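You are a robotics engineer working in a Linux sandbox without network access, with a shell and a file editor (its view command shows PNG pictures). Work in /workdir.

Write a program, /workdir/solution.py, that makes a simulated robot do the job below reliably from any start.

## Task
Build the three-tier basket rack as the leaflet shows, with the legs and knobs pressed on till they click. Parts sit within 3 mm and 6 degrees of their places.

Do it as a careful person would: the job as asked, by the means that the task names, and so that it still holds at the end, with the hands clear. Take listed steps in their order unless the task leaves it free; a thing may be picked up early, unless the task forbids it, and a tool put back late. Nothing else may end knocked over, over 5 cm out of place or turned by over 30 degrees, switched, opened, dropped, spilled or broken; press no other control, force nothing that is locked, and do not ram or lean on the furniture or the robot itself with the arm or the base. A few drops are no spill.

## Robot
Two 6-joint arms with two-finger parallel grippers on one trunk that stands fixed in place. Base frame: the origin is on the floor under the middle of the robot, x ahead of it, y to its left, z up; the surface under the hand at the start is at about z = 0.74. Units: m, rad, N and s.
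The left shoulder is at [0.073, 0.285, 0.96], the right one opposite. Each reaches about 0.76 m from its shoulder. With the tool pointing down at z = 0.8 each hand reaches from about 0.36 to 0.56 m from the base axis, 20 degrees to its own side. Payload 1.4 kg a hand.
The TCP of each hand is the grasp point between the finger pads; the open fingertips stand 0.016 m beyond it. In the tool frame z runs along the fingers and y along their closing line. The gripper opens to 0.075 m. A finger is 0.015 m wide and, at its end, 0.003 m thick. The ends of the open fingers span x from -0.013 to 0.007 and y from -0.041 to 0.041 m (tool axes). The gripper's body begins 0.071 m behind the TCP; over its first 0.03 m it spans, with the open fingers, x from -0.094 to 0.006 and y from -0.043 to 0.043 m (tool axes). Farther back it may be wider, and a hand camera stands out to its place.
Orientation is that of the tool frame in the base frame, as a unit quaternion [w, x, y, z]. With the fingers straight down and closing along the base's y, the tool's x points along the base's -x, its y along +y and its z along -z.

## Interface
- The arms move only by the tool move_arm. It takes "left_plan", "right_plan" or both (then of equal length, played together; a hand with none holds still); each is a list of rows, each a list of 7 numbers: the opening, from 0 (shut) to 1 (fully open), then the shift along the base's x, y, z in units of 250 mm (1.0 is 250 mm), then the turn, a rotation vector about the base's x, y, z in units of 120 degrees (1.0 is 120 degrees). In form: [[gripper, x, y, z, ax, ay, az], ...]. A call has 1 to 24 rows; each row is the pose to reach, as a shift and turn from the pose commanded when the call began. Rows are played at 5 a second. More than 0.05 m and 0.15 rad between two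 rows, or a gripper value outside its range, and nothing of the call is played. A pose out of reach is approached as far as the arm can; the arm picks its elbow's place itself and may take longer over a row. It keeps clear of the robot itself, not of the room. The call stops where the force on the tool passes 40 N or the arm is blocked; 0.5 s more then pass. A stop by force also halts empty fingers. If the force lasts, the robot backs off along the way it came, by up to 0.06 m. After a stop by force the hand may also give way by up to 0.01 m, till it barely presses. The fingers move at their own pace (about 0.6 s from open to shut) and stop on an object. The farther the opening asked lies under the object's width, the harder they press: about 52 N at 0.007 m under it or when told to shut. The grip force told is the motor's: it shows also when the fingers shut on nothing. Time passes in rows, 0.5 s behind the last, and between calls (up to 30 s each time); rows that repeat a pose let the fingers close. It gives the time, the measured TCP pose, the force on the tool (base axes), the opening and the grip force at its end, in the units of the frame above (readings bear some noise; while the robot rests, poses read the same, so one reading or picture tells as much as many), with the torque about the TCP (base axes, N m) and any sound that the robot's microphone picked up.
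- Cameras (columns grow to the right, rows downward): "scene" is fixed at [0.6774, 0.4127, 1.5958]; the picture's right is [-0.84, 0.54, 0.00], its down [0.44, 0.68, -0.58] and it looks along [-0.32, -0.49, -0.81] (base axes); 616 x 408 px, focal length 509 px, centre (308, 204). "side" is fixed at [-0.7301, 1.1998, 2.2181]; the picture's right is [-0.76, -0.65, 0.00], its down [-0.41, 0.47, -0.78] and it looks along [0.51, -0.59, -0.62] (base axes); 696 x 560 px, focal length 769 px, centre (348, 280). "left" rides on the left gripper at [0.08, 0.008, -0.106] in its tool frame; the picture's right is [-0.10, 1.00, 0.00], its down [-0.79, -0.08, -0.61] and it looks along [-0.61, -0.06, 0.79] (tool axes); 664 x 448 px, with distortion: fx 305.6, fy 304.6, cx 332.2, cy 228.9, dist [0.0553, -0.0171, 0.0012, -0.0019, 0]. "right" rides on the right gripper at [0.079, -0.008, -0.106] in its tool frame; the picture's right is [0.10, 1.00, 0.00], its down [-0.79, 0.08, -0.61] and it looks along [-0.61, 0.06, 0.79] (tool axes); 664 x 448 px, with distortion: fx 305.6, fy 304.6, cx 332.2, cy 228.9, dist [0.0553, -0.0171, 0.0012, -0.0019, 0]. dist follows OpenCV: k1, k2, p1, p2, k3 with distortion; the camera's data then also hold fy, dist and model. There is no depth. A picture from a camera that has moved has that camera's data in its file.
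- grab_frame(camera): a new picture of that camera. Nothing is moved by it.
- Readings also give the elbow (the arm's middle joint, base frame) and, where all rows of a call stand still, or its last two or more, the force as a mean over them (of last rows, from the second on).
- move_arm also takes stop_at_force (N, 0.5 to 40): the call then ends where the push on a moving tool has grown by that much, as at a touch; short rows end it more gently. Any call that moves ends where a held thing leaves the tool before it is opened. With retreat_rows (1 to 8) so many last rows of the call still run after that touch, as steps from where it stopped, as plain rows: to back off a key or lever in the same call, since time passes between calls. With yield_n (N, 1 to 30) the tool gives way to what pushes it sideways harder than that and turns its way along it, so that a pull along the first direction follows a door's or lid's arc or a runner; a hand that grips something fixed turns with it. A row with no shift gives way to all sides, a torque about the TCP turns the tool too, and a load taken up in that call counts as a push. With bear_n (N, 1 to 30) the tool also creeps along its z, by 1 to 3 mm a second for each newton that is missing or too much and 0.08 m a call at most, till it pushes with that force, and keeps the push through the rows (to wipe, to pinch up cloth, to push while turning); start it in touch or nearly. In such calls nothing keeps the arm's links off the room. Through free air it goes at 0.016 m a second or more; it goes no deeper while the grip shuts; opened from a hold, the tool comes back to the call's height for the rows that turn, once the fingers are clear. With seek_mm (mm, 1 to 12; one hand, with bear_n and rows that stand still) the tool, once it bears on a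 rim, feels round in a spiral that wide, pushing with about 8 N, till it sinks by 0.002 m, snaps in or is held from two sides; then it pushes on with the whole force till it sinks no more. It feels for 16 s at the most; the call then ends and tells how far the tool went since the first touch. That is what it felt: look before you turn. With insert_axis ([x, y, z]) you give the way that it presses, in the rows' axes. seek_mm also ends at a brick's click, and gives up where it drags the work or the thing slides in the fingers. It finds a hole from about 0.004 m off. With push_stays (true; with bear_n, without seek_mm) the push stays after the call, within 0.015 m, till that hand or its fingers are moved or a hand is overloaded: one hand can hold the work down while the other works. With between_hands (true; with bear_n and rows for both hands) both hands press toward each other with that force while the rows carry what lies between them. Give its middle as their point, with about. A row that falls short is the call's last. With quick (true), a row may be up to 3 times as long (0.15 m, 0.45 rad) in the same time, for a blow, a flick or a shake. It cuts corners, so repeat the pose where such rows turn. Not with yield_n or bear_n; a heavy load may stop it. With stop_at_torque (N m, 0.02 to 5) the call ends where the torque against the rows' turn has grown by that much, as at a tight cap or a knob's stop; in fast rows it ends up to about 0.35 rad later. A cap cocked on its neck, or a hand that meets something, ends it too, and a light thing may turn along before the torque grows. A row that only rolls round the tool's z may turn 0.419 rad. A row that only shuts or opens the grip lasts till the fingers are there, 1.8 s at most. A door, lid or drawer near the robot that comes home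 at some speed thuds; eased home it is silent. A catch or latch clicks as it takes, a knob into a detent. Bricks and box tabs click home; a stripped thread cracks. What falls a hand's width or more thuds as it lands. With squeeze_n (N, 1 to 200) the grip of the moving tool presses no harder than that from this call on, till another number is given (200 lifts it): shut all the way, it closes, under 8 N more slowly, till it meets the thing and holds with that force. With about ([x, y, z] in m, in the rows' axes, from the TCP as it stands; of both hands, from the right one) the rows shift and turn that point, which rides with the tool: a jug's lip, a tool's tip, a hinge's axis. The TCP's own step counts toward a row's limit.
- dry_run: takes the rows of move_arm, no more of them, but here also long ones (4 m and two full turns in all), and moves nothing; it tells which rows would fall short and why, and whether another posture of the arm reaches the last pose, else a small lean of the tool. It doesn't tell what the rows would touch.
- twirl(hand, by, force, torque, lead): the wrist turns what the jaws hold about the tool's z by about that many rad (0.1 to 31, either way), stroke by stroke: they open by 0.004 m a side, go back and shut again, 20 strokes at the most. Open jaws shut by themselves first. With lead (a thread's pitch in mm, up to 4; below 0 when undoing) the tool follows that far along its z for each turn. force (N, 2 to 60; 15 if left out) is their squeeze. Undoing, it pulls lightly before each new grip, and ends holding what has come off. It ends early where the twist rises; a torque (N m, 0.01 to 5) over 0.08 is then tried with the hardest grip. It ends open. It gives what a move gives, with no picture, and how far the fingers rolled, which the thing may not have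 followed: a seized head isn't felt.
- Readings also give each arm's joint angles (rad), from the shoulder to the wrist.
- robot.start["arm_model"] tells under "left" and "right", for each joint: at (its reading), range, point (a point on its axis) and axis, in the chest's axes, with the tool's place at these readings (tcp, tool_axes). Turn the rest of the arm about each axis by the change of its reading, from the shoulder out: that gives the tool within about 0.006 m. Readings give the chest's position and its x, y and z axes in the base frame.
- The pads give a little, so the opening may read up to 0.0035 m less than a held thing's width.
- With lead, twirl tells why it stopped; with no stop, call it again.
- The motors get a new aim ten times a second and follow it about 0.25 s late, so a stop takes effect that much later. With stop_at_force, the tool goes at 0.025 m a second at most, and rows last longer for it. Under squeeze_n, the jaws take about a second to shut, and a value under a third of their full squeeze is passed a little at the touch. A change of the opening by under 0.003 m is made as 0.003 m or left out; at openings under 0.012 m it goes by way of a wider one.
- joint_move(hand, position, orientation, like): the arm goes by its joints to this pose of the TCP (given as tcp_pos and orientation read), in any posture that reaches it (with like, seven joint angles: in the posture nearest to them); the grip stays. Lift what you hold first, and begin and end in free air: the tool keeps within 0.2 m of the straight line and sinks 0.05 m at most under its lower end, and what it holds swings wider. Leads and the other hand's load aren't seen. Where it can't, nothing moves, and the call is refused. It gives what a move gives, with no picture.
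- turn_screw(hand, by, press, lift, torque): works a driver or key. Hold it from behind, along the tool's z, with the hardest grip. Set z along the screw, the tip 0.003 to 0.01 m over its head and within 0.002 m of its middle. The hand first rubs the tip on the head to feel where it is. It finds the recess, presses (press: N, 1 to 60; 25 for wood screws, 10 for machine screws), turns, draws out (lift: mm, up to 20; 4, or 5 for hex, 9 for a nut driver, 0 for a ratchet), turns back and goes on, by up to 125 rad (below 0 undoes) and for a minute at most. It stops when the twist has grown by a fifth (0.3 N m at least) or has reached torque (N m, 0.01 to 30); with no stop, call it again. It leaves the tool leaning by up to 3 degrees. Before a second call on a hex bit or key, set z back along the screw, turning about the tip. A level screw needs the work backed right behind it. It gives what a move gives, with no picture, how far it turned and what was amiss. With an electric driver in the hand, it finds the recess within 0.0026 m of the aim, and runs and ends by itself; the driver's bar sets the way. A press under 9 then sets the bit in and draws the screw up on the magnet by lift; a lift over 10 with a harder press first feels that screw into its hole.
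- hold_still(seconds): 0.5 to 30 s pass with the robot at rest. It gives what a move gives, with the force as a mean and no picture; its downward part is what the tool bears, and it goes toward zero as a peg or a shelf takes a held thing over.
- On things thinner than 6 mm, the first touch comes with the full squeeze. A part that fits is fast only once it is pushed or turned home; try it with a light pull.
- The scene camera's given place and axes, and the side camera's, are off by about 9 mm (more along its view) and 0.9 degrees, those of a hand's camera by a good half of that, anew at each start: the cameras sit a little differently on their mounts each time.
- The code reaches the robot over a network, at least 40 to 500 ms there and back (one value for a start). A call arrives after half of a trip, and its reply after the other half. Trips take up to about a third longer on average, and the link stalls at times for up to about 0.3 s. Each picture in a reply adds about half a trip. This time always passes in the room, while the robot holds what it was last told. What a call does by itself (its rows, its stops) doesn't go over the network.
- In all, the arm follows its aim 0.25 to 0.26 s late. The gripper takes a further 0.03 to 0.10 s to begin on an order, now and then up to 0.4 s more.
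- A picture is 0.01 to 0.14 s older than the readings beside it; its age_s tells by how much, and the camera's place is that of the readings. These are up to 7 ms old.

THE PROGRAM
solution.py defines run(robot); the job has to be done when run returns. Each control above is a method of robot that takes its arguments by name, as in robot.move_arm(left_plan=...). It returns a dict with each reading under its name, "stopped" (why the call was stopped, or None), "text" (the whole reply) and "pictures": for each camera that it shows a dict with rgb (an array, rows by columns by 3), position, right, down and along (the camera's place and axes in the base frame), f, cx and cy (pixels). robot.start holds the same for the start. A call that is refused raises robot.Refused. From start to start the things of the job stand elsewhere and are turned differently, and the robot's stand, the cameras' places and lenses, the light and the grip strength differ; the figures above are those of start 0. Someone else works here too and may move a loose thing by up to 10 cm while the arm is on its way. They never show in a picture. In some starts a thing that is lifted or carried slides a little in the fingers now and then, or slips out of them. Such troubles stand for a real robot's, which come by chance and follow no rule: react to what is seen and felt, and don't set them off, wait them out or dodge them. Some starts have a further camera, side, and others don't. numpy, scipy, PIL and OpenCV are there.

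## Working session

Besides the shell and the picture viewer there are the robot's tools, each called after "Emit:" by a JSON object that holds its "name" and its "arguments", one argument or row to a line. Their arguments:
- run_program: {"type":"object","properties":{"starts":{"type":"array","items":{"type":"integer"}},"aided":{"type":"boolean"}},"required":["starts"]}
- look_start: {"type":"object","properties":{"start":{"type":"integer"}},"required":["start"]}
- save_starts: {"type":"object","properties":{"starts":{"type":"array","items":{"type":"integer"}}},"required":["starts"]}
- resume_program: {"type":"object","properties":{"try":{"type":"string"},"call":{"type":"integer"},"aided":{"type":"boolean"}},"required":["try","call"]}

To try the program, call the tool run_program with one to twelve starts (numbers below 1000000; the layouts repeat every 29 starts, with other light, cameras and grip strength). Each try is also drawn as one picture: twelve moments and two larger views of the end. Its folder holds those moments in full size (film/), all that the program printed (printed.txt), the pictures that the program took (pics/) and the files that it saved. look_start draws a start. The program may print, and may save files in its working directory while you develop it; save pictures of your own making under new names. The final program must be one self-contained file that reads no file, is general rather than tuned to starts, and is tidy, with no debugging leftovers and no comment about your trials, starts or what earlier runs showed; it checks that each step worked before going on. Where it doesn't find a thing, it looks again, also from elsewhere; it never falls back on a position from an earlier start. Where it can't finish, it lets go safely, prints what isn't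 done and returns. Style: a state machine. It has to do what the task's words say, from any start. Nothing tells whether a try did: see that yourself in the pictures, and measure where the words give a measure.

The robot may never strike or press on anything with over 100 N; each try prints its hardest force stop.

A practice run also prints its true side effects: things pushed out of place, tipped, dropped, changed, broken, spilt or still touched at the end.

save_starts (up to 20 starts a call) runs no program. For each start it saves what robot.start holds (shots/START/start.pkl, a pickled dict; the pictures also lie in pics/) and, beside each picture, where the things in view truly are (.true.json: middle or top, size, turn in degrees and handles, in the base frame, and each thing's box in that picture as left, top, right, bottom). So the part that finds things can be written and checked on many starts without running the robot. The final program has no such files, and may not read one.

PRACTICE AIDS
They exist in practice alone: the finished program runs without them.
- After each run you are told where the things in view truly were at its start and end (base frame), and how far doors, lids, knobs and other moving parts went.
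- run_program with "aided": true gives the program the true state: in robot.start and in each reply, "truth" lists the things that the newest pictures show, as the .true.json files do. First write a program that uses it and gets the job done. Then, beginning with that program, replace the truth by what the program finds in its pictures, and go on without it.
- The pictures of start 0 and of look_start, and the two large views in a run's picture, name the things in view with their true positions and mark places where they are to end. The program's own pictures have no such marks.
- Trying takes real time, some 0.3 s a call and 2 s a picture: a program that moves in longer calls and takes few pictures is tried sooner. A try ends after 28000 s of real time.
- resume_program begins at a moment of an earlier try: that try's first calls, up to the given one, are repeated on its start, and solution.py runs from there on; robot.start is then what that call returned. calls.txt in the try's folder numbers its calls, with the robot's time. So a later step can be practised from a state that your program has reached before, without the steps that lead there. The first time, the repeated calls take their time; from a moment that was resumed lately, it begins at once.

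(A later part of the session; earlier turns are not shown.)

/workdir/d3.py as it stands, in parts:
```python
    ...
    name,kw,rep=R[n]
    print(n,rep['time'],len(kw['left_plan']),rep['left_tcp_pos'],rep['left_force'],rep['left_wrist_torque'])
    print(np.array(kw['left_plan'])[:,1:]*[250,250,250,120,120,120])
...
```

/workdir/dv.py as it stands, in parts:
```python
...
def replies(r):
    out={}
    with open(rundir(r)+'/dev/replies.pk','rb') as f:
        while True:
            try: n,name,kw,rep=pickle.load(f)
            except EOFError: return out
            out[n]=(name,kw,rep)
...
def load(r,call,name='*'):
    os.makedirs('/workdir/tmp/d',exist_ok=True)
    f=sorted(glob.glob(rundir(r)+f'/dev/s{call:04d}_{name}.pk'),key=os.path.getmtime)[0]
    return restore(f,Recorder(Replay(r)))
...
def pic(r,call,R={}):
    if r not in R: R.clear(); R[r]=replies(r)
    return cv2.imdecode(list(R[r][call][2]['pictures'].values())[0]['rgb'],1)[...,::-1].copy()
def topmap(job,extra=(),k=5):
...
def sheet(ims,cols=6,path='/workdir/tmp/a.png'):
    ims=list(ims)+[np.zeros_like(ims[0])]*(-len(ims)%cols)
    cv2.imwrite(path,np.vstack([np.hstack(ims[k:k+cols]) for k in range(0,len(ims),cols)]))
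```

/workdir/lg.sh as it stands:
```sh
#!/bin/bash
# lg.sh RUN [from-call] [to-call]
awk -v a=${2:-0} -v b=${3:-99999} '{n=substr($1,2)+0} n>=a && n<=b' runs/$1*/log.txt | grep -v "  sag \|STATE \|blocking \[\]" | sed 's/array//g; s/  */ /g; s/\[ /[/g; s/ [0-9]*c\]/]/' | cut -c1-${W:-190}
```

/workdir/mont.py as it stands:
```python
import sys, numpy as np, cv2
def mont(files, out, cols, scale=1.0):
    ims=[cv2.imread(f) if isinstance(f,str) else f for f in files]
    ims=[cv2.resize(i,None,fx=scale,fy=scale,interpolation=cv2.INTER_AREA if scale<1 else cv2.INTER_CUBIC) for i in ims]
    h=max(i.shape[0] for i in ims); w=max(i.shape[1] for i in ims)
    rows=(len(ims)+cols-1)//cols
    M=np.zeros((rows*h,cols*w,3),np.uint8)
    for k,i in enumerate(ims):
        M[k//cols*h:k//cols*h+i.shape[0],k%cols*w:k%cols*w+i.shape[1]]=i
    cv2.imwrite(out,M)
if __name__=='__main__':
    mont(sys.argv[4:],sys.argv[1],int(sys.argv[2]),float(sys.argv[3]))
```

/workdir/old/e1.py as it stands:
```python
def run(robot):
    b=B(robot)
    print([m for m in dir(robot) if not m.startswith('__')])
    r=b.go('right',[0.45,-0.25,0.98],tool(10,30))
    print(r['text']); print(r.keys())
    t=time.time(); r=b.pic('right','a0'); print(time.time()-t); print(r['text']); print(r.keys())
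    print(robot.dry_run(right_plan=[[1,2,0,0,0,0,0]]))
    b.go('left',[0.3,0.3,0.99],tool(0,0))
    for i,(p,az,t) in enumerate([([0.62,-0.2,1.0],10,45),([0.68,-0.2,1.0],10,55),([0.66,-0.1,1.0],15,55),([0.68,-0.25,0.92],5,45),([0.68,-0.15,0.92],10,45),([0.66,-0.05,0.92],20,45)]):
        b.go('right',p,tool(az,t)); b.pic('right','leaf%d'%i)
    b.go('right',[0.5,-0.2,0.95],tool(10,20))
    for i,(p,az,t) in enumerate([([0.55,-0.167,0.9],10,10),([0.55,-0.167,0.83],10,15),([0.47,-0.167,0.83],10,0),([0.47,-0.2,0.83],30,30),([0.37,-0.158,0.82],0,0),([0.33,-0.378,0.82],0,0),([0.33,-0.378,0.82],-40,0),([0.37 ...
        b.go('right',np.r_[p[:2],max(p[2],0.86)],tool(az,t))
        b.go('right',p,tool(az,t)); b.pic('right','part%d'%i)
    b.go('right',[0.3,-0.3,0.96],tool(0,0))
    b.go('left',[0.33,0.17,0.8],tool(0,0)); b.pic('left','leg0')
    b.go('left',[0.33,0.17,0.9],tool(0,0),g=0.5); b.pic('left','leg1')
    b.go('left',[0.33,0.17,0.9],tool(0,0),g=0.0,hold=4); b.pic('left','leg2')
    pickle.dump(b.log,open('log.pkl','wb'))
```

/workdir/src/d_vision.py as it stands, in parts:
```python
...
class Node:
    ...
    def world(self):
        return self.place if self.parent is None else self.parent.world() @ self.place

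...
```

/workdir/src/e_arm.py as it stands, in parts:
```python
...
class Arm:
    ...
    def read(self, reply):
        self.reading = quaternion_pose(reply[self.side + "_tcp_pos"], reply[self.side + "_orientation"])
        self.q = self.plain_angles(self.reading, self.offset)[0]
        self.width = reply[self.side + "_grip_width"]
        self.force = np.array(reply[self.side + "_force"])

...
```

```bash
cd /workdir; cat src/d_vision.py
```

```text
# ---------------------------------------------------------------- vision

class Node:
    """A pose, given in its parent's axes or, without a parent, in the base frame."""

    def __init__(self, place, parent=None):
        self.place, self.parent = place, parent

    def world(self):
        return self.place if self.parent is None else self.parent.world() @ self.place

    def chain(self):
        return [self] + (self.parent.chain() if self.parent else [])

    def attach(self, parent):
        world = self.world()
        self.place, self.parent = world if parent is None else inv(parent.world()) @ world, parent


class Body(Node):
    """A shape of one colour at a pose."""

    def __init__(self, shape, colour, place, parent=None):
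        super().__init__(place, parent)
        self.shape, self.colour = shape, colour


def sample(image, pixels):
    pixels = pixels.astype(np.float32)
    return cv2.remap(image, pixels[..., 0], pixels[..., 1], cv2.INTER_LINEAR, borderMode=cv2.BORDER_REPLICATE)


def disc(radius):
    return cv2.getStructuringElement(cv2.MORPH_ELLIPSE, (2 * radius + 1, 2 * radius + 1))


def camera_pose(picture):
    axes = np.array([picture["right"], picture["down"], picture["along"]]).T
    return pose(picture["position"], Rotation.from_matrix(axes).as_matrix())


class View(Node):
    """One picture with its camera's pose and lens."""

    def __init__(self, picture, place, parent=None):
        super().__init__(place, parent)
        self.rgb = np.asarray(picture["rgb"], np.float32)
        self.height, self.width = self.rgb.shape[:2]
        self.focus = np.array([picture["f"], picture.get("fy", picture["f"])])
        self.centre = np.array([picture["cx"], picture["cy"]]) - 0.5
        self.lens = np.array(picture.get("dist", np.zeros(5)))
        self.open = np.ones((self.height, self.width), np.float32)
        self.table = np.array([150.0, 147.0, 128.0], np.float32)
        self.maps = {}

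    def project(self, points):
        """Pixels of points given in the camera's axes."""
        z = np.maximum(points[..., 2], 1e-3)
        x, y = np.clip(points[..., 0] / z, -1.6, 1.6), np.clip(points[..., 1] / z, -1.6, 1.6)
        k1, k2, p1, p2, _ = self.lens
        r2 = x * x + y * y
        k = 1 + k1 * r2 + k2 * r2 * r2
        return np.stack([x * k + 2 * p1 * x * y + p2 * (r2 + 2 * x * x),
                         y * k + p1 * (r2 + 2 * y * y) + 2 * p2 * x * y], -1) * self.focus + self.centre

    def ray(self, pixel):
        """The direction, in the base frame, in which a pixel looks."""
        d = np.append((pixel - self.centre) / self.focus, 1.0)
        for _ in range(4):
            d[:2] += (pixel - self.project(d)) / self.focus
        return self.world()[:3, :3] @ d

    def shown(self, points):
        """Pixels of points given in the camera's axes, and which of them lie in the free part of the picture."""
        pixels = self.project(points)
        ok = (points[..., 2] > 0.015) & (pixels > 3).all(-1) & (pixels < [self.width - 4, self.height - 4]).all(-1)
        at = pixels[ok].round().astype(int)
        ok[ok] = self.open[at[:, 1], at[:, 0]] > 0
        return pixels, ok

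    def silhouette(self, shape, place, scale=1.0, origin=(0, 0), size=None):
        """The mask that a shape at a pose in the base frame covers, in a scaled window of the picture."""
        mask = np.zeros(size or (self.height, self.width), np.uint8)
        points = apply(inv(self.world()) @ place, shape.corners)
        pixels = ((self.project(points) - origin + 0.5) * scale - 0.5) * 16
        start = 0
        for piece in shape.pieces:
            part = slice(start, start + len(piece))
            start += len(piece)
            if points[part, 2].max() > 0.015:
                cv2.fillConvexPoly(mask, cv2.convexHull(pixels[part].astype(np.int32)), 1, cv2.LINE_8, 4)
        return mask

    def cover(self, bodies, margin):
        """Leave out what these bodies hide."""
        for body in bodies:
            self.open[cv2.dilate(self.silhouette(body.shape, body.world()), disc(margin)) > 0] = 0

    def cover_balls(self, centres, radii):
        for centre, radius in zip(apply(inv(self.world()), centres), radii):
            sin = min(radius / np.linalg.norm(centre), 0.99)
            rim = ring(0, 0, math.sqrt(1 - sin * sin), sin) @ turn_onto(EZ, centre).T
            if rim[:, 2].max() > 0.5:
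                cv2.fillConvexPoly(self.open, cv2.convexHull(self.project(rim).astype(np.int32)), 0)

    def point_at(self, pixel, z):
        """Where a pixel's ray meets the level z, or None."""
        eye, ray = self.world()[:3, 3], self.ray(np.asarray(pixel, float))
        return eye + ray * (z - eye[2]) / ray[2] if ray[2] * (z - eye[2]) > 1e-3 else None

    def table_colour(self):
        """The most common colour where the bench should be, or None if too little of it shows."""
        x, y = np.meshgrid(np.arange(0.26, 0.62, 0.005), np.arange(-0.5, 0.4, 0.005))
        grid = np.stack([x.ravel(), y.ravel(), np.full(x.size, TABLE)], 1)
        pixels, ok = self.shown(apply(inv(self.world()), grid))
        if ok.sum() < 800:
            return None
        colours = np.log(sample(cv2.GaussianBlur(self.rgb, (0, 0), 1), pixels[ok][None])[0] + 3)
        hues = colours - colours.mean(1, keepdims=True)
        hue = np.array([0.05, 0.04, -0.09])
        for limit in (0.15, 0.08, 0.04, 0.03):
            near = np.linalg.norm(hues - hue, axis=1) < limit
            if near.sum() < 300:
                return None
            hue = np.median(hues[near], 0)
        return np.exp(np.median(colours[near], 0)) - 3

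    def channels(self):
        """Light, blueness and redness, all 0 for the bench's colour, and the first two for the bench nearby."""
        if "channels" not in self.maps:
            r, g, b = cv2.split(np.log(cv2.GaussianBlur(self.rgb, (0, 0), 0.8) / self.table + 0.06) - 0.058)
            light, blue, red = (r + g + b) / 3, b - (r + g) / 2, r - g
            small = [cv2.resize(c, None, fx=0.25, fy=0.25, interpolation=cv2.INTER_AREA)
                     for c in (light, blue, red, self.open)]
            local = [np.zeros_like(small[0])] * 2
            for limit in (0.045, 0.03, 0.022):
                bench = ((np.abs(small[1] - local[1]) < limit) & (np.abs(small[2]) < 0.04) & (small[3] > 0.9)
                         & (np.abs(small[0] - local[0]) < 8 * limit)).astype(np.float32)
                weight = cv2.GaussianBlur(bench, (0, 0), 6) + 0.02
                local = [cv2.GaussianBlur(c * bench, (0, 0), 6) / weight for c in small[:2]]
            self.maps["channels"] = [light, blue, red] + [cv2.resize(c, (self.width, self.height)) for c in local]
        return self.maps["channels"]

    def likeness(self, colour):
        """For each pixel, from -1 to 1, how much it looks like that colour; 0 where it is covered."""
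        if colour not in self.maps:
            light, blue, red, local_light, local_blue = self.channels()
            tests = COLOURS[colour](light, blue, red, light - local_light, blue - local_blue)
            like = np.clip(np.minimum.reduce(tests), -1, 1)
            if colour in HOLED:
                _, labels, stats, _ = cv2.connectedComponentsWithStats((like < 0.3).astype(np.uint8), connectivity=4)
                like[(stats[:, 4] < 150)[labels]] = 1
            self.maps[colour] = like
        return self.maps[colour] * self.open

    def edge_field(self):
        """For each pixel, the way that an edge nearby runs: its strength times cosine and sine of twice its angle."""
        gx, gy = (cv2.Sobel(cv2.GaussianBlur(self.rgb, (0, 0), 0.7), cv2.CV_32F, *order) / 8 for order in ((1, 0), (0, 1)))
        field = np.dstack([(gx * gx - gy * gy).sum(2), 2 * (gx * gy).sum(2)])
        return cv2.GaussianBlur(field * (self.open / (np.linalg.norm(field, axis=2) + 50))[..., None], (0, 0), 1.2)

    def scan(self, bodies, others, node, nudges, spread):
        """Move the node that the bodies ride on by the likely nudge that lays most of their edges on the picture's."""
        outlines = [self.outline(body, others) for body in bodies]
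        points = np.vstack([apply(inv(node.world()) @ body.world(), o[0]) for body, o in zip(bodies, outlines)])
        every = len(points) // 400 + 1
        points, (nx, ny) = points[::every], np.vstack([o[2] for o in outlines])[::every].T
        if len(points):
            places = poses(node.place[:3, 3] + nudges[:, :3], Rotation.from_rotvec(nudges[:, 3:]).as_matrix() @ node.place[:3, :3])
            cameras = inv(self.world()) @ node.world() @ inv(node.place) @ places
            field, ways, scores = self.edge_field(), np.stack([nx * nx - ny * ny, 2 * nx * ny], 1), []
            for chunk in np.array_split(cameras, len(cameras) // 1000 + 1):
                pixels = self.project(points @ np.swapaxes(chunk[:, :3, :3], 1, 2) + chunk[:, None, :3, 3])
                scores.append((sample(field, pixels) * ways).sum(2).mean(1))
            node.place = places[(np.concatenate(scores) - 0.02 * np.log1p(((nudges / spread) ** 2).sum(1))).argmax()]

    def may_hide(self, body, behind):
        a, b = (apply(x.world(), x.shape.middle) - self.world()[:3, 3] for x in (body, behind))
        halves = [math.asin(min(x.shape.radius / math.sqrt(v @ v), 1)) for x, v in ((body, a), (behind, b))]
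        return a @ b > math.cos(sum(halves)) * math.sqrt((a @ a) * (b @ b))

    def unhidden(self, body, points, others):
        """Which points, given in a body's axes, none of the others hides."""
        eye, ok = apply(inv(body.world()), self.world()[:3, 3]), np.ones(len(points), bool)
        for other in others:
            if other is not body and self.may_hide(other, body):
                into = inv(other.world()) @ body.world()
                ok &= other.shape.hit(apply(into, eye), (points - eye) @ into[:3, :3].T) > 1
        return ok

    def outline(self, body, others):
        """The body's visible edge points: in its own axes, as pixels, their outward normals, and which are outline."""
        relative = inv(self.world()) @ body.world()
        eye = inv(relative)[:3, 3]
        points, tangents = body.shape.in_sight(eye)
        ok = self.shown(apply(relative, points))[1]
        points, tangents = points[ok], tangents[ok]
        rays = points - eye
        aside = unit(cross(rays, tangents)) * (1.5 / self.focus[0] * np.linalg.norm(rays, axis=1))[:, None]
        free, free_back = np.isinf(body.shape.hit(eye, rays + aside)), np.isinf(body.shape.hit(eye, rays - aside))
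        aside[free_back] *= -1
        ok = self.unhidden(body, np.vstack([points - 1.5 * aside, points + 1.5 * aside]), others).reshape(2, -1).all(0)
        points, tangents, aside = points[ok], tangents[ok], aside[ok]
        pixels = self.project(apply(relative, points))
        normals = unit(self.project(apply(relative, points + 1e-4 * tangents)) - pixels)[:, ::-1] * [-1, 1]
        normals *= np.sign((normals * (self.project(apply(relative, points + aside)) - pixels)).sum(1))[:, None]
        return points, pixels, normals, (free ^ free_back)[ok]

    def colour_edges(self, colour, pixels, normals, reach):
        """Along each normal: how far out the colour ends, and a weight."""
        steps = np.arange(-reach - 4.0, reach + 4.1)
        line = pixels[:, None] + normals[:, None] * steps[:, None]
        inside = (line > 0).all(-1) & (line < [self.width - 1, self.height - 1]).all(-1)
        total = np.cumsum(sample(self.likeness(colour), line) * inside, 1)
        score = np.minimum(total[:, 4:-4] - total[:, :-8], total[:, 4:-4] - total[:, 8:]) / 4
        steps = steps[4:-4] + 0.5
        best = (score - 0.3 * np.abs(steps) / reach).argmax(1)
        return steps[best], 1.0 * (score[np.arange(len(best)), best] > 0.3)

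    def sharp_edges(self, pixels, normals, reach):
        """Along each normal: how far out the strongest nearby edge lies, and a weight."""
        steps = np.arange(-reach - 1, reach + 1.1, 0.5)
        line = pixels[:, None] + normals[:, None] * steps[:, None]
        along = (normals[:, ::-1] * [-1, 1])[:, None]
        colours = sum(sample(self.rgb, line + k * along) for k in (-1, 0, 1)) / 3
        slope, steps = np.linalg.norm(colours[:, 2:] - colours[:, :-2], axis=2), steps[1:-1]
        peak = (slope[:, 1:-1] >= slope[:, 2:]) & (slope[:, 1:-1] > slope[:, :-2])
        best = (slope[:, 1:-1] * peak * np.exp(-0.5 * (steps[1:-1] / reach) ** 2)).argmax(1)
        rows = np.arange(len(best))
        before, top, after = (slope[rows, best + k] for k in range(3))
        shift = np.clip(0.25 * (before - after) / np.minimum(before - 2 * top + after, -1e-6), -0.5, 0.5)
        return steps[best + 1] + shift, np.clip(top / 30, 0, 1) * (peak[rows, best] & (top > 8))


class Match:
    """A body's edges in one view, and where the picture has them."""

    def __init__(self, view, body, others, coarse):
        self.view, self.body, self.coarse = view, body, coarse
        self.points, _, self.normals, self.outer = view.outline(body, others)
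        if coarse:
            self.points, self.normals, self.outer = (a[self.outer] for a in (self.points, self.normals, self.outer))
        self.found = self.weights = None

    def in_camera(self):
        return apply(inv(self.view.world()) @ self.body.world(), self.points)

    def search(self, reach):
        pixels = self.view.project(self.in_camera())
        if self.coarse:
            offsets, weights = self.view.colour_edges(self.body.colour, pixels, self.normals, reach)
        else:
            offsets, weights = self.view.sharp_edges(pixels, self.normals, reach)
        self.found, self.weights = pixels + self.normals * offsets[:, None], weights * np.where(self.outer, 1, 0.5)

    def errors(self):
        return ((self.found - self.view.project(self.in_camera())) * self.normals).sum(1)

    def slopes(self, free):
        """How each edge point moves along its normal with a nudge of each free node."""
        seen, world = self.in_camera(), apply(self.body.world(), self.points)
        pull = np.c_[self.normals, -(self.normals * seen[:, :2]).sum(1) / seen[:, 2]]
        pull = (pull * (self.view.focus[0] / seen[:, 2:])) @ self.view.world()[:3, :3].T
        slopes = np.zeros((len(seen), len(free), 6))
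        for k, node in enumerate(free):
            sign = (node in self.body.chain()) - (node in self.view.chain())
            if sign:
                axes = node.parent.world()[:3, :3] if node.parent else np.eye(3)
                slopes[:, k] = sign * np.c_[pull @ axes, cross(world - node.world()[:3, 3], pull) @ axes]
        return slopes.reshape(len(seen), -1)


class Fit:
    """Moves the free nodes ({node: six standard deviations}) till the bodies' edges lie on the pictures' edges."""

    def __init__(self, views, free, bodies, others=(), reach=8):
        self.free, self.priors = list(free), [node.place for node in free]
        self.stiffness = 1 / np.concatenate([np.asarray(free[node], float) for node in free]) ** 2
        self.information = np.diag(self.stiffness)
        stages = [(r, r) for r in (30, 20, 12, 7, 4) if r <= reach] + [(2.5, 2), (1.5, 1.5)]
        for stage in stages:
            self.matches = [Match(view, body, list(bodies) + list(others), stage[0] > 3)
                            for view in views for body in bodies]
            self.matches = [m for m in self.matches if len(m.points)]
            for r in stage:
                for match in self.matches:
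                    match.search(r)
                for share in (0.8, 0.6, 0.5) if r > 3 else (0.5, 0.4, 0.3):
                    self.step(r * share, 1 / max(r / 2, 1) ** 2)

    def step(self, scale, trust):
        self.information = np.diag(self.stiffness)
        push = -self.stiffness * np.concatenate([gap(n.place, p) for n, p in zip(self.free, self.priors)])
        for match in self.matches:
            errors, slopes = match.errors(), match.slopes(self.free)
            weights = trust * match.weights / (1 + (errors / scale) ** 2) ** 2
            self.information += slopes.T @ (slopes * weights[:, None])
            push += slopes.T @ (weights * errors)
        for node, d in zip(self.free, np.linalg.solve(self.information, push).reshape(-1, 6)):
            node.place = nudge(node.place, d)

    def spread(self, node):
        """The covariance of a free node's pose."""
        k = 6 * self.free.index(node)
        return np.linalg.inv(self.information)[k:k + 6, k:k + 6]
```

```bash
cd /workdir; W=200 ./lg.sh 024_start43 349 397 | grep -v "TEXT stops"; cat > tmp/t.py <<'E'
exec(open('dv.py').read())
R=replies('024_start43')
for n in range(352,378):
    name,kw,rep=R[n]
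    plan=kw.get('right_plan') or kw.get('left_plan') or []
    print(n,name,list(kw),len(plan),np.array(rep.get('left_tcp_pos',[0]))*1e3,rep.get('left_grip_width'),rep.get('left_finger_force'),rep.get('stopped'),rep.get('heard'),rep.get('time'))
job,_=load('024_start43',375)
cv2.imwrite('tmp/b.png',topmap(job))
print(job.world.near)
E
python3 tmp/t.py
```

```text
[349 864s] rack shown 0.93 score 0.91 edges 0.93 [([-0.23, 0.64, 0. , 0. , -0. , 0.31]), ([0.06, -0.16, -0.37, -0.03, 0.05, -0.01]), ([-0.02, -0.01, 0.04, 0.05, 0.02, 0.01])]
[349 864s] CHECK divider shown 0.53 score 0.98 edges 0.98 [0.32 -0.03 0. -0.19 -0.13 0.27]
[349 864s] PLAN white leg l c1.0 at[490. 258. 760.] tilt27 -> SEAT l c1.2 at[478. 62. 927.] tilt63 grasp [-11. 0. 43.] [0.89 0. -0.45]
[352 874s] focus leg shown 1.00 score 0.93 edges 0.99 [5.21 -25.69 0. 0. 0. -0.63] [-0. 0. -0.21 -0.03 0.01 0. ]
[352 874s] PRINT there is no room to grip the leg that way
[352 874s] PLAN white leg l c1.8 at[493. 243. 760.] tilt27 -> SEAT l c1.2 at[478. 62. 916.] tilt63 grasp [-11. 0. 32.] [0.89 0. -0.45]
[354 878s] focus leg shown 1.00 score 0.97 edges 0.93 [-0.09 -0.23 0. -0. -0. -0.12] [0. 0. -0.42 0.03 -0. -0. ]
[354 878s] restance [-0.16 -0.23 0. -0. 0. -0.12]
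[355 882s] at grasp [-3.44 -10.91 -1.5 -0.25 -0.66 -0.35]
[356 883s] closed 18.700000000000003 20.0
[360 893s] held leg shown 0.69 score 0.42 edges 0.90 [2.4 -0.16 2.51 0.16 1.09 -0.13]
[361 896s] PRINT the leg has slid in the fingers
[361 896s] aside leg 4.2350925727631585
[361 896s] PLAN white leg l c0.0 at[468. 51. 949.] tilt64 -> spot l c0.7 at[404. 281. 759.] tilt26 grasp [-10. 0. 46.] [0.9 0. -0.43]
[364 905s] held leg shown 0.68 score 0.89 edges 0.98 [0.59 0.04 -0.96 -0.01 -1.73 -0.03]
[366 909s] laid [-1.87 -4.11 1.3 1.45 -0.54 -0.28]
[369 912s] focus leg shown 1.00 score 0.95 edges 0.95 [-0.26 -1.51 0. -0. 0. -0.23] [-0. -0. -0.53 0.04 -0. 0. ]
[369 912s] PLAN white leg l c1.0 at[399. 269. 760.] tilt27 -> SEAT l c1.3 at[482. -116. 936.] tilt63 grasp [-11. 0. 52.] [0.89 0. -0.45]
[371 916s] focus leg shown 1.00 score 0.94 edges 0.96 [0.27 0.58 0. -0. 0. -0.06] [-0. -0. -0.34 0.05 -0.02 0. ]
[371 916s] restance [0.22 0.6 0. 0. -0. -0.06]
[372 919s] at grasp [-8.55 -10.09 -1.71 0.08 0.32 -0.63]
[373 921s] closed 18.3 20.0
[375 927s] TEXT heard: thud, thud, thud | stopped in row 20 (left hand): the held thing left the tool; the commanded pose is now the measured one
[375 927s] PRINT the leg has slipped out of the left hand
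[376 929s] TEXT heard: thud
[376 929s] missing [('leg', 'white')]
[379 936s] missing [('leg', 'white')]
[381 943s] missing [('leg', 'white')]
[384 952s] missing [('leg', 'white')]
[388 963s] missing [('leg', 'white')]
[391 971s] missing [('leg', 'white')]
[393 976s] missing [('leg', 'white')]
[395 982s] missing [('leg', 'white')]
[397 989s] PLAN white leg l c1.0 at[400. 112. 760.] tilt10 -> pass l c0.2 at[456. 157. 843.] tilt69 r c0.5 at[463. 132. 882.] tilt36 -> SEAT r c0.6 at[482. 53. 937.] tilt36 grasp [-11. 0. 8.] [1. 0. 0
352 grab_frame ['camera'] 0 [0.] None None None None None
353 move_arm ['left_plan'] 9 [487.3 213.  786.3] 0.0363 0.1 None None 878.1
354 grab_frame ['camera'] 0 [0.] None None None None None
355 move_arm ['left_plan'] 11 [485.6 227.8 755.7] 0.0363 0.5 None None 881.7
356 move_arm ['left_plan'] 2 [483.  228.4 755.4] 0.0187 57.8 None None 883.2
357 move_arm ['left_plan'] 3 [480.5 225.2 764.6] 0.0187 58.2 None None 884.5
358 move_arm ['left_plan'] 24 [473.1  46.8 945.3] 0.0187 58.1 None None 890.4
359 move_arm ['left_plan'] 9 [473.1  47.9 945.4] 0.0187 58.2 None None 893.1
360 grab_frame ['camera'] 0 [0.] None None None None None
361 move_arm ['left_plan'] 9 [467.6  42.8 950.5] 0.0187 58.0 None None 896.2
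362 move_arm ['left_plan'] 21 [391.3 272.1 763.1] 0.0187 58.4 None None 902.1
363 move_arm ['left_plan'] 10 [394.3 273.4 763.1] 0.0187 58.7 None None 904.9
364 grab_frame ['camera'] 0 [0.] None None None None None
365 move_arm ['left_plan'] 2 [399.2 274.7 755.1] 0.0187 58.3 None None 906.7
366 move_arm ['left_plan'] 7 [398.8 274.6 754.9] 0.0187 57.9 None None 909.0
367 move_arm ['left_plan'] 2 [404.8 272.3 755.5] 0.0355 0.1 None None 910.4
368 move_arm ['left_plan'] 5 [390.2 248.  784.4] 0.0355 0.0 None None 912.2
369 grab_frame ['camera'] 0 [0.] None None None None None
370 move_arm ['left_plan'] 9 [382.3 243.2 784.6] 0.0355 0.0 None None 915.8
371 grab_frame ['camera'] 0 [0.] None None None None None
372 move_arm ['left_plan'] 11 [387.3 257.5 755.2] 0.0359 1.1 None None 919.4
373 move_arm ['left_plan'] 2 [388.3 260.9 755.2] 0.0183 57.9 None None 920.8
374 move_arm ['left_plan'] 3 [386.1 256.5 766.2] 0.0183 57.9 None None 922.2
375 move_arm ['left_plan'] 24 [ 466.1  -12.  1093.3] 0.0 44.7 stopped in row 20 (left hand): the held thing left the tool; the commanded pose is now the measured one thud, thud, thud 927.2
376 move_arm ['left_plan'] 5 [ 467.8  -12.4 1121.3] 0.0 44.2 None thud 929.0
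377 move_arm ['left_plan'] 14 [ 290.8  339.6 1068.5] 0.0 44.8 None None 932.7Traceback (most recent call last):
  File "/workdir/tmp/t.py", line 7, in <module>
    job,_=load('024_start43',375)
          ~~~~^^^^^^^^^^^^^^^^^^^
  File "<string>", line 26, in load
  File "/workdir/src/z_dev.py", line 85, in restore
    job, name, RANDOM.bit_generator.state, DEV["calls"] = loader.load()
                                                          ~~~~~~~~~~~^^
  File "/workdir/src/j_rig.py", line 24, in __init__
    super().__init__(f"the {arm.held.kind.name} has slipped out of the {arm.side} hand")
                            ^^^^^^^^
AttributeError: 'str' object has no attribute 'held'
```

View /workdir/tmp/b.png

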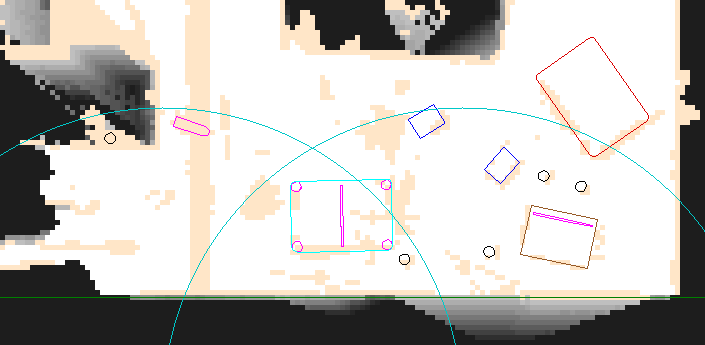

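```bash
cd /workdir; W=200 ./lg.sh 024_start46 | grep -v "TEXT stops" | grep -n "" | sed -n '/PLAN white divider/,$p' | head -60
```

```text
46:[100 248s] PLAN white divider r c0.4 at[436. -347. 784.] tilt9 -> SEAT r c0.3 at[469. -29. 782.] tilt9 grasp [2. 0. 36.] [-0.16 0. -0.99]
47:[103 257s] focus divider shown 0.75 score 0.87 edges 0.88 [0.63 1.12 -0. 0. 0. 0.11] [-0. -0. 0.08 -0.09 -0.09 0. ]
48:[103 257s] restance [0.61 1.05 0. 0. 0. 0.11]
49:[104 261s] at grasp [0.55 -0.88 1.46 -0.09 -0.5 0.13]
50:[105 262s] closed 2.3 3.0
51:[109 271s] held divider shown 0.48 score 0.95 edges 0.96 [0.84 -0.07 0.9 -0.31 -0.08 -0.21]
52:[109 271s] rack shown 0.88 score 0.90 edges 0.88 [([0.17, -0.7 , 0. , 0. , 0. , -0.31]), ([-0.04, 0.17, -1.03, -0.04, 0. , 0.01])]
53:[111 274s] held divider shown 0.53 score 0.85 edges 0.97 [0.94 0. 0.12 -0.02 2.64 -0.05]
54:[111 274s] rack shown 0.89 score 0.89 edges 0.86 [([-0.06, 0.06, -0. , 0. , 0. , 0.02]), ([0.02, -0.01, 0.22, -0.09, -0.11, -0. ])]
55:[111 274s] aligned [-3.2 -0.29 -0.17 -0.04 3.65 0.07]
56:[113 278s] held divider shown 0.49 score 0.81 edges 0.92 [-0.46 0.01 0.3 0.01 -0.84 0.02]
57:[113 278s] rack shown 0.86 score 0.93 edges 0.90 [([-0.23, 0.3 , 0. , -0. , -0. , 0.01]), ([0.06, -0.07, -0.2 , 0.13, 0.09, -0. ])]
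58:[113 278s] aligned [1.19 0.1 -2.45 0.11 -1.08 -0.09]
59:[115 281s] held divider shown 0.50 score 0.84 edges 0.95 [0.37 -0. 0.16 0.12 0.94 -0.04]
60:[115 281s] rack shown 0.88 score 0.91 edges 0.89 [([-0.25, 0.06, -0. , 0. , -0. , 0.14]), ([0.06, -0.02, 0.18, -0.03, 0.02, -0. ])]
61:[115 281s] aligned [-1.78 -0.33 -2.51 -0.34 1.2 0.05]
62:[116 285s] down [17.5 7.16 23.68 1.07 -3.96 -0.25] [2.1 1.3 7.6]
63:[117 288s] nudged [17.87 6.18 23.78 1.08 -4.09 -0.24] [0.2 -0.3 5.9]
64:[118 291s] wiggled [8.4 2.92 25.93 0.6 -2.82 -0.21] [-3.3 -2.5 0.2]
65:[119 294s] wiggled [8.82 0.9 27.73 0.27 -1.43 -0.16] [1.2 2.1 1.9]
66:[120 296s] wiggled [8.47 0.57 26.73 1.08 -2. -0.18] [-2. -1.8 0.4]
67:[121 299s] wiggled [6.87 3.85 27.38 0.04 -1.56 -0.41] [-0.3 -0.9 2.2]
68:[122 299s] rack shown 0.88 score 0.92 edges 0.88 [([5.29, 0.94, -0. , 0. , 0. , 1.18]), ([-1.32, -0.23, 0.4 , -0.07, -0.14, -0.03])]
69:[122 299s] seen [0.36 2.64 27.78 -0.01 -1.71 -1.63]
70:[124 303s] held divider shown 0.49 score 0.91 edges 0.98 [-5.75 -0.03 4.51 -0.16 5.19 0.1 ]
71:[125 306s] PRINT the divider has slid in the fingers
72:[125 306s] PLAN white divider r c0.0 at[473. -29. 844.] tilt14 -> SEAT r c1.1 at[467. -29. 788.] tilt18 grasp [8. -1. 42.] [-0.31 0.01 -0.95]
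73:[127 309s] held divider shown 0.49 score 0.94 edges 0.95 [0.18 -0.04 0. -0.03 -0.6 0.07]
74:[127 309s] rack shown 0.81 score 0.93 edges 0.89 [([-0.6 , -1.28, 0. , -0. , -0. , -0.06]), ([0.15, 0.32, -0.38, 0.1 , 0.07, 0. ])]
75:[129 312s] held divider shown 0.49 score 0.91 edges 0.98 [-0.14 -0.07 -0.09 -0.05 0.39 0.09]
76:[129 312s] rack shown 0.87 score 0.92 edges 0.89 [([0.31, -0.16, -0. , 0. , 0. , -0.01]), ([-0.08, 0.04, 0.26, -0.07, -0.04, 0. ])]
77:[129 312s] aligned [0.74 1.34 2.48 0.36 -0.13 -0.02]
78:[131 316s] held divider shown 0.52 score 0.89 edges 0.95 [-2.06 0. -0.13 -0.17 0.05 -0.01]
79:[131 316s] rack shown 0.88 score 0.91 edges 0.88 [([-0.16, -0.59, 0. , -0. , -0. , 0.08]), ([0.04, 0.15, -0.02, 0.04, 0.14, -0. ])]
80:[131 316s] aligned [2.14 -0.22 0.21 0.21 -0.04 -0.07]
81:[133 319s] held divider shown 0.52 score 0.89 edges 0.93 [-0.11 0.05 1.19 -0.09 0.62 -0.04]
82:[133 319s] rack shown 0.89 score 0.90 edges 0.85 [([-0.98, -0.01, 0. , 0. , 0. , 0.39]), ([0.24, 0. , -0.37, -0.03, -0.07, -0.01])]
83:[133 319s] aligned [0.91 -0.09 -1.11 0.16 0.68 -0.4 ]
84:[134 323s] down [6.67 4.37 16.79 0.47 -1.5 -0.05] [2.7 1.3 8.4]
85:[135 326s] nudged [7.13 3.77 17.1 0.7 -1.63 -0.01] [-6.9 -3.6 4.2]
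86:[136 328s] wiggled [3.94 2.7 18.4 0.57 -1.63 0.09] [0.7 0.5 1.6]
87:[137 331s] wiggled [6.06 1.52 18.91 0.12 -0.47 -0.02] [1.8 1.9 2.4]
88:[138 334s] wiggled [6.5 1.54 18.51 0.83 -1.37 -0. ] [1.6 0.9 1.5]
89:[139 337s] wiggled [4.37 4.21 18.87 0.25 -0.82 -0.22] [-0.4 -0.7 1.8]
90:[140 337s] rack shown 0.91 score 0.87 edges 0.81 [([1.17, 2.71, -0. , -0. , 0. , -0.28]), ([-0.29, -0.68, 0.36, 0.08, -0.08, 0. ])]
91:[140 337s] seen [2.96 0.87 19.26 0.34 -0.9 0.07]
92:[142 340s] held divider shown 0.52 score 0.92 edges 0.88 [0.3 0.04 -0.04 0.01 -0.16 -0.04]
93:[142 340s] rack shown 0.83 score 0.92 edges 0.88 [([-0.23, -2.12, 0. , 0. , -0. , 0.55]), ([0.06, 0.53, -0.5 , 0.03, 0.11, -0.01])]
94:[144 344s] held divider shown 0.52 score 0.91 edges 0.88 [0.57 -0.03 0.02 -0.2 0.31 0.06]
95:[144 344s] rack shown 0.90 score 0.90 edges 0.86 [([-0.18, -0.36, -0. , 0. , 0. , 0.03]), ([0.05, 0.09, 0.52, -0.03, -0.12, 0. ])]
96:[144 344s] aligned [-0.42 0.19 0.44 0.1 -0.05 0.26]
97:[145 348s] down [3.48 5.5 17. 0.85 -1.43 -0.05] [2. 2. 7.8]
98:[146 350s] nudged [4.45 4.72 17.51 0.88 -1.54 -0.16] [-0.8 -0.4 5.1]
99:[147 353s] wiggled [1.92 3.53 18.12 0.76 -1.77 -0.17] [-2.6 -1.3 -0.7]
100:[148 356s] wiggled [3.72 2.84 18.73 0.49 -0.6 0.1 ] [-1.9 -0.9 0.7]
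101:[149 359s] wiggled [4.26 2.37 18.43 1.22 -1.64 0.01] [-0.4 0.8 0.4]
102:[150 362s] wiggled [1.67 4.49 18.81 0.24 -0.86 0.07] [-5.7 -4.9 0.4]
103:[151 362s] rack shown 0.91 score 0.87 edges 0.81 [([-0.11, 2.84, -0. , 0. , 0. , 0.04]), ([0.03, -0.71, 0.22, -0.17, -0.01, -0.01])]
104:[151 362s] seen [1.8 0.83 19.03 0.06 -0.87 0.02]
105:[153 365s] held divider shown 0.53 score 0.91 edges 0.94 [0.69 0.05 0.04 0.23 -0.15 -0.09]
```

View /workdir/runs/024_start46/film.png

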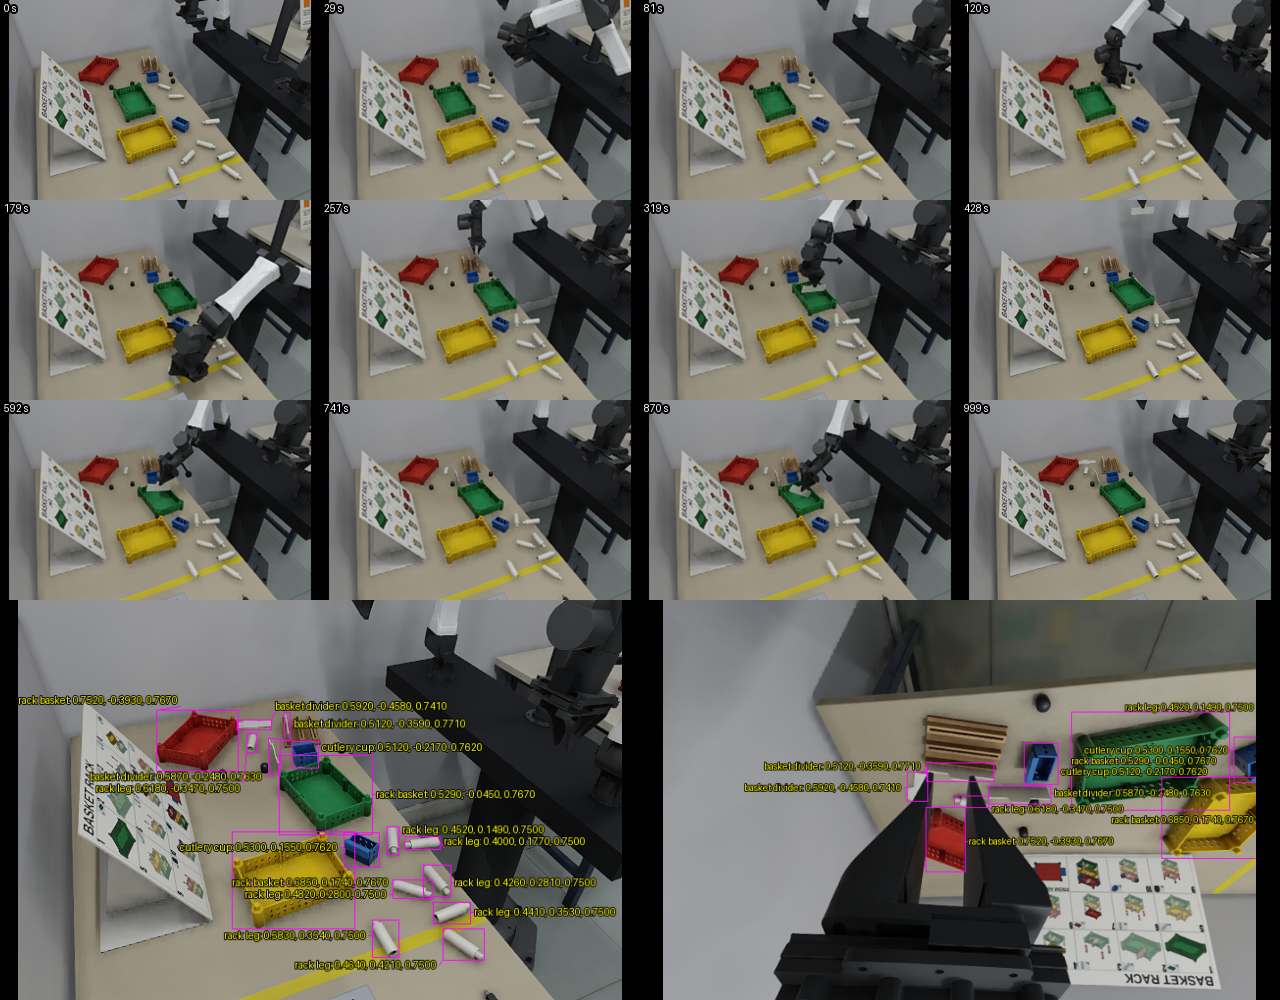

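```bash
cd /workdir; W=200 ./lg.sh 024_start46 0 100 | grep "PLAN\|PRINT\|site\|laid\|CHECK"; cat > tmp/t.py <<'E'
exec(open('dv.py').read())
r='024_start46'
R=replies(r)
sheet([cv2.resize(pic(r,n),(664,448)) for n in (100,109,122,140) if R[n][0]=='grab_frame'],2)
E
python3 tmp/t.py
```

```text
[27 64s] site [0.47 -0.03] 90.0
[27 64s] PLAN white leg l c0.7 at[441. -30. 760.] tilt9 -> spot l c0.7 at[426. 296. 760.] tilt9 grasp [10. 0. 53.] [-0.99 0. -0.16]
[37 102s] laid [0.49 0.43 -0.17 0.11 0. 0.01]
[40 106s] PLAN white leg r c0.6 at[486. -141. 760.] tilt0 -> spot r c1.1 at[607. -363. 760.] tilt10 grasp [-11. 0. 48.] [1. 0. 0.]
[50 133s] laid [1.61 0.43 0.85 -0.02 0.01 0.05]
[53 136s] PLAN green basket r c0.7 at[659. -159. 771.] tilt36 -> spot r c0.7 at[466. -124. 771.] tilt36 grasp [93. -4. 31.] [0. 0.59 -0.81]
[64 160s] laid [1.89 0.5 2.24 0.1 -0.42 -0.16]
[67 164s] PLAN RAKE leg [655. 363.] l c4.1 at[665. 364. 758.] tilt29 roll-96 pull35 beyond17
[78 196s] PLAN white leg l c0.7 at[559. 298. 760.] tilt9 -> spot l c0.7 at[444. 128. 760.] tilt9 grasp [-11. 0. 15.] [0.99 0. 0.16]
[87 220s] laid [0.97 0.18 -0.75 0.31 -0.14 -0.19]
[90 224s] PLAN RAKE leg [630. 355.] l c3.1 at[651. 357. 758.] tilt20 roll-86 pull60 beyond26
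[100 248s] PLAN white divider r c0.4 at[436. -347. 784.] tilt9 -> SEAT r c0.3 at[469. -29. 782.] tilt9 grasp [2. 0. 36.] [-0.16 0. -0.99]
```

View /workdir/tmp/a.png

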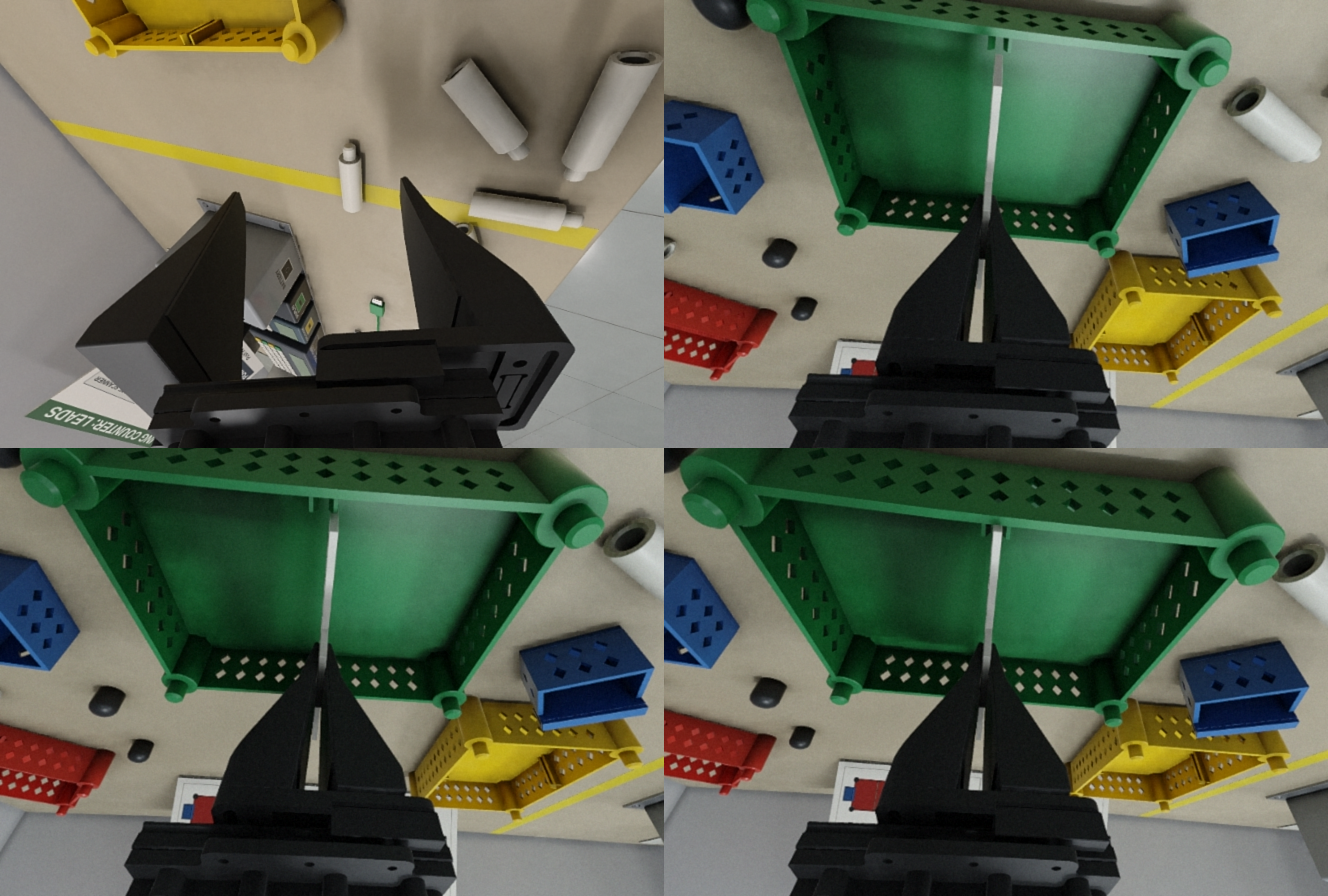

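```bash
cd /workdir; ls runs/024_start46/dev | grep "^v01[0-5]" | tr '\n' ' '; cat > tmp/t.py <<'E'
exec(open('dv.py').read())
r='024_start46'
ims=[]
for n in (109,115,122,124,133,140,142,151):
    f=glob.glob(f'runs/{r}/dev/v{n:04d}_*')[0]; im=cv2.imread(f)
    ims.append(cv2.resize(im[20:420,420:580],None,fx=2,fy=2,interpolation=cv2.INTER_CUBIC))
    cv2.putText(ims[-1],str(n),(2,20),0,.7,(0,0,255),2)
sheet([cv2.resize(i,(200,500)) for i in ims],8)
raw=[cv2.resize(pic(r,n)[13:280,280:387],(200,500),interpolation=cv2.INTER_CUBIC) for n in (109,115,122,124,133,140,142,151)]
sheet([cv2.resize(i,(200,500)) for i in ims]+raw,8)
E
python3 tmp/t.py; ls runs/024_start46/film
```

```text
v0103_11.jpg v0109_12.jpg v0111_13.jpg v0113_14.jpg v0115_15.jpg v0122_16.jpg v0124_17.jpg v0127_18.jpg v0129_19.jpg v0131_20.jpg v0133_21.jpg v0140_22.jpg v0142_23.jpg v0144_24.jpg v0151_25.jpg v0153_26.jpg v0155_27.jpg 00_0s.png
01_29s.png
02_81s.png
03_120s.png
04_179s.png
05_257s.png
06_319s.png
07_428s.png
08_592s.png
09_741s.png
10_870s.png
11_999s.png
```

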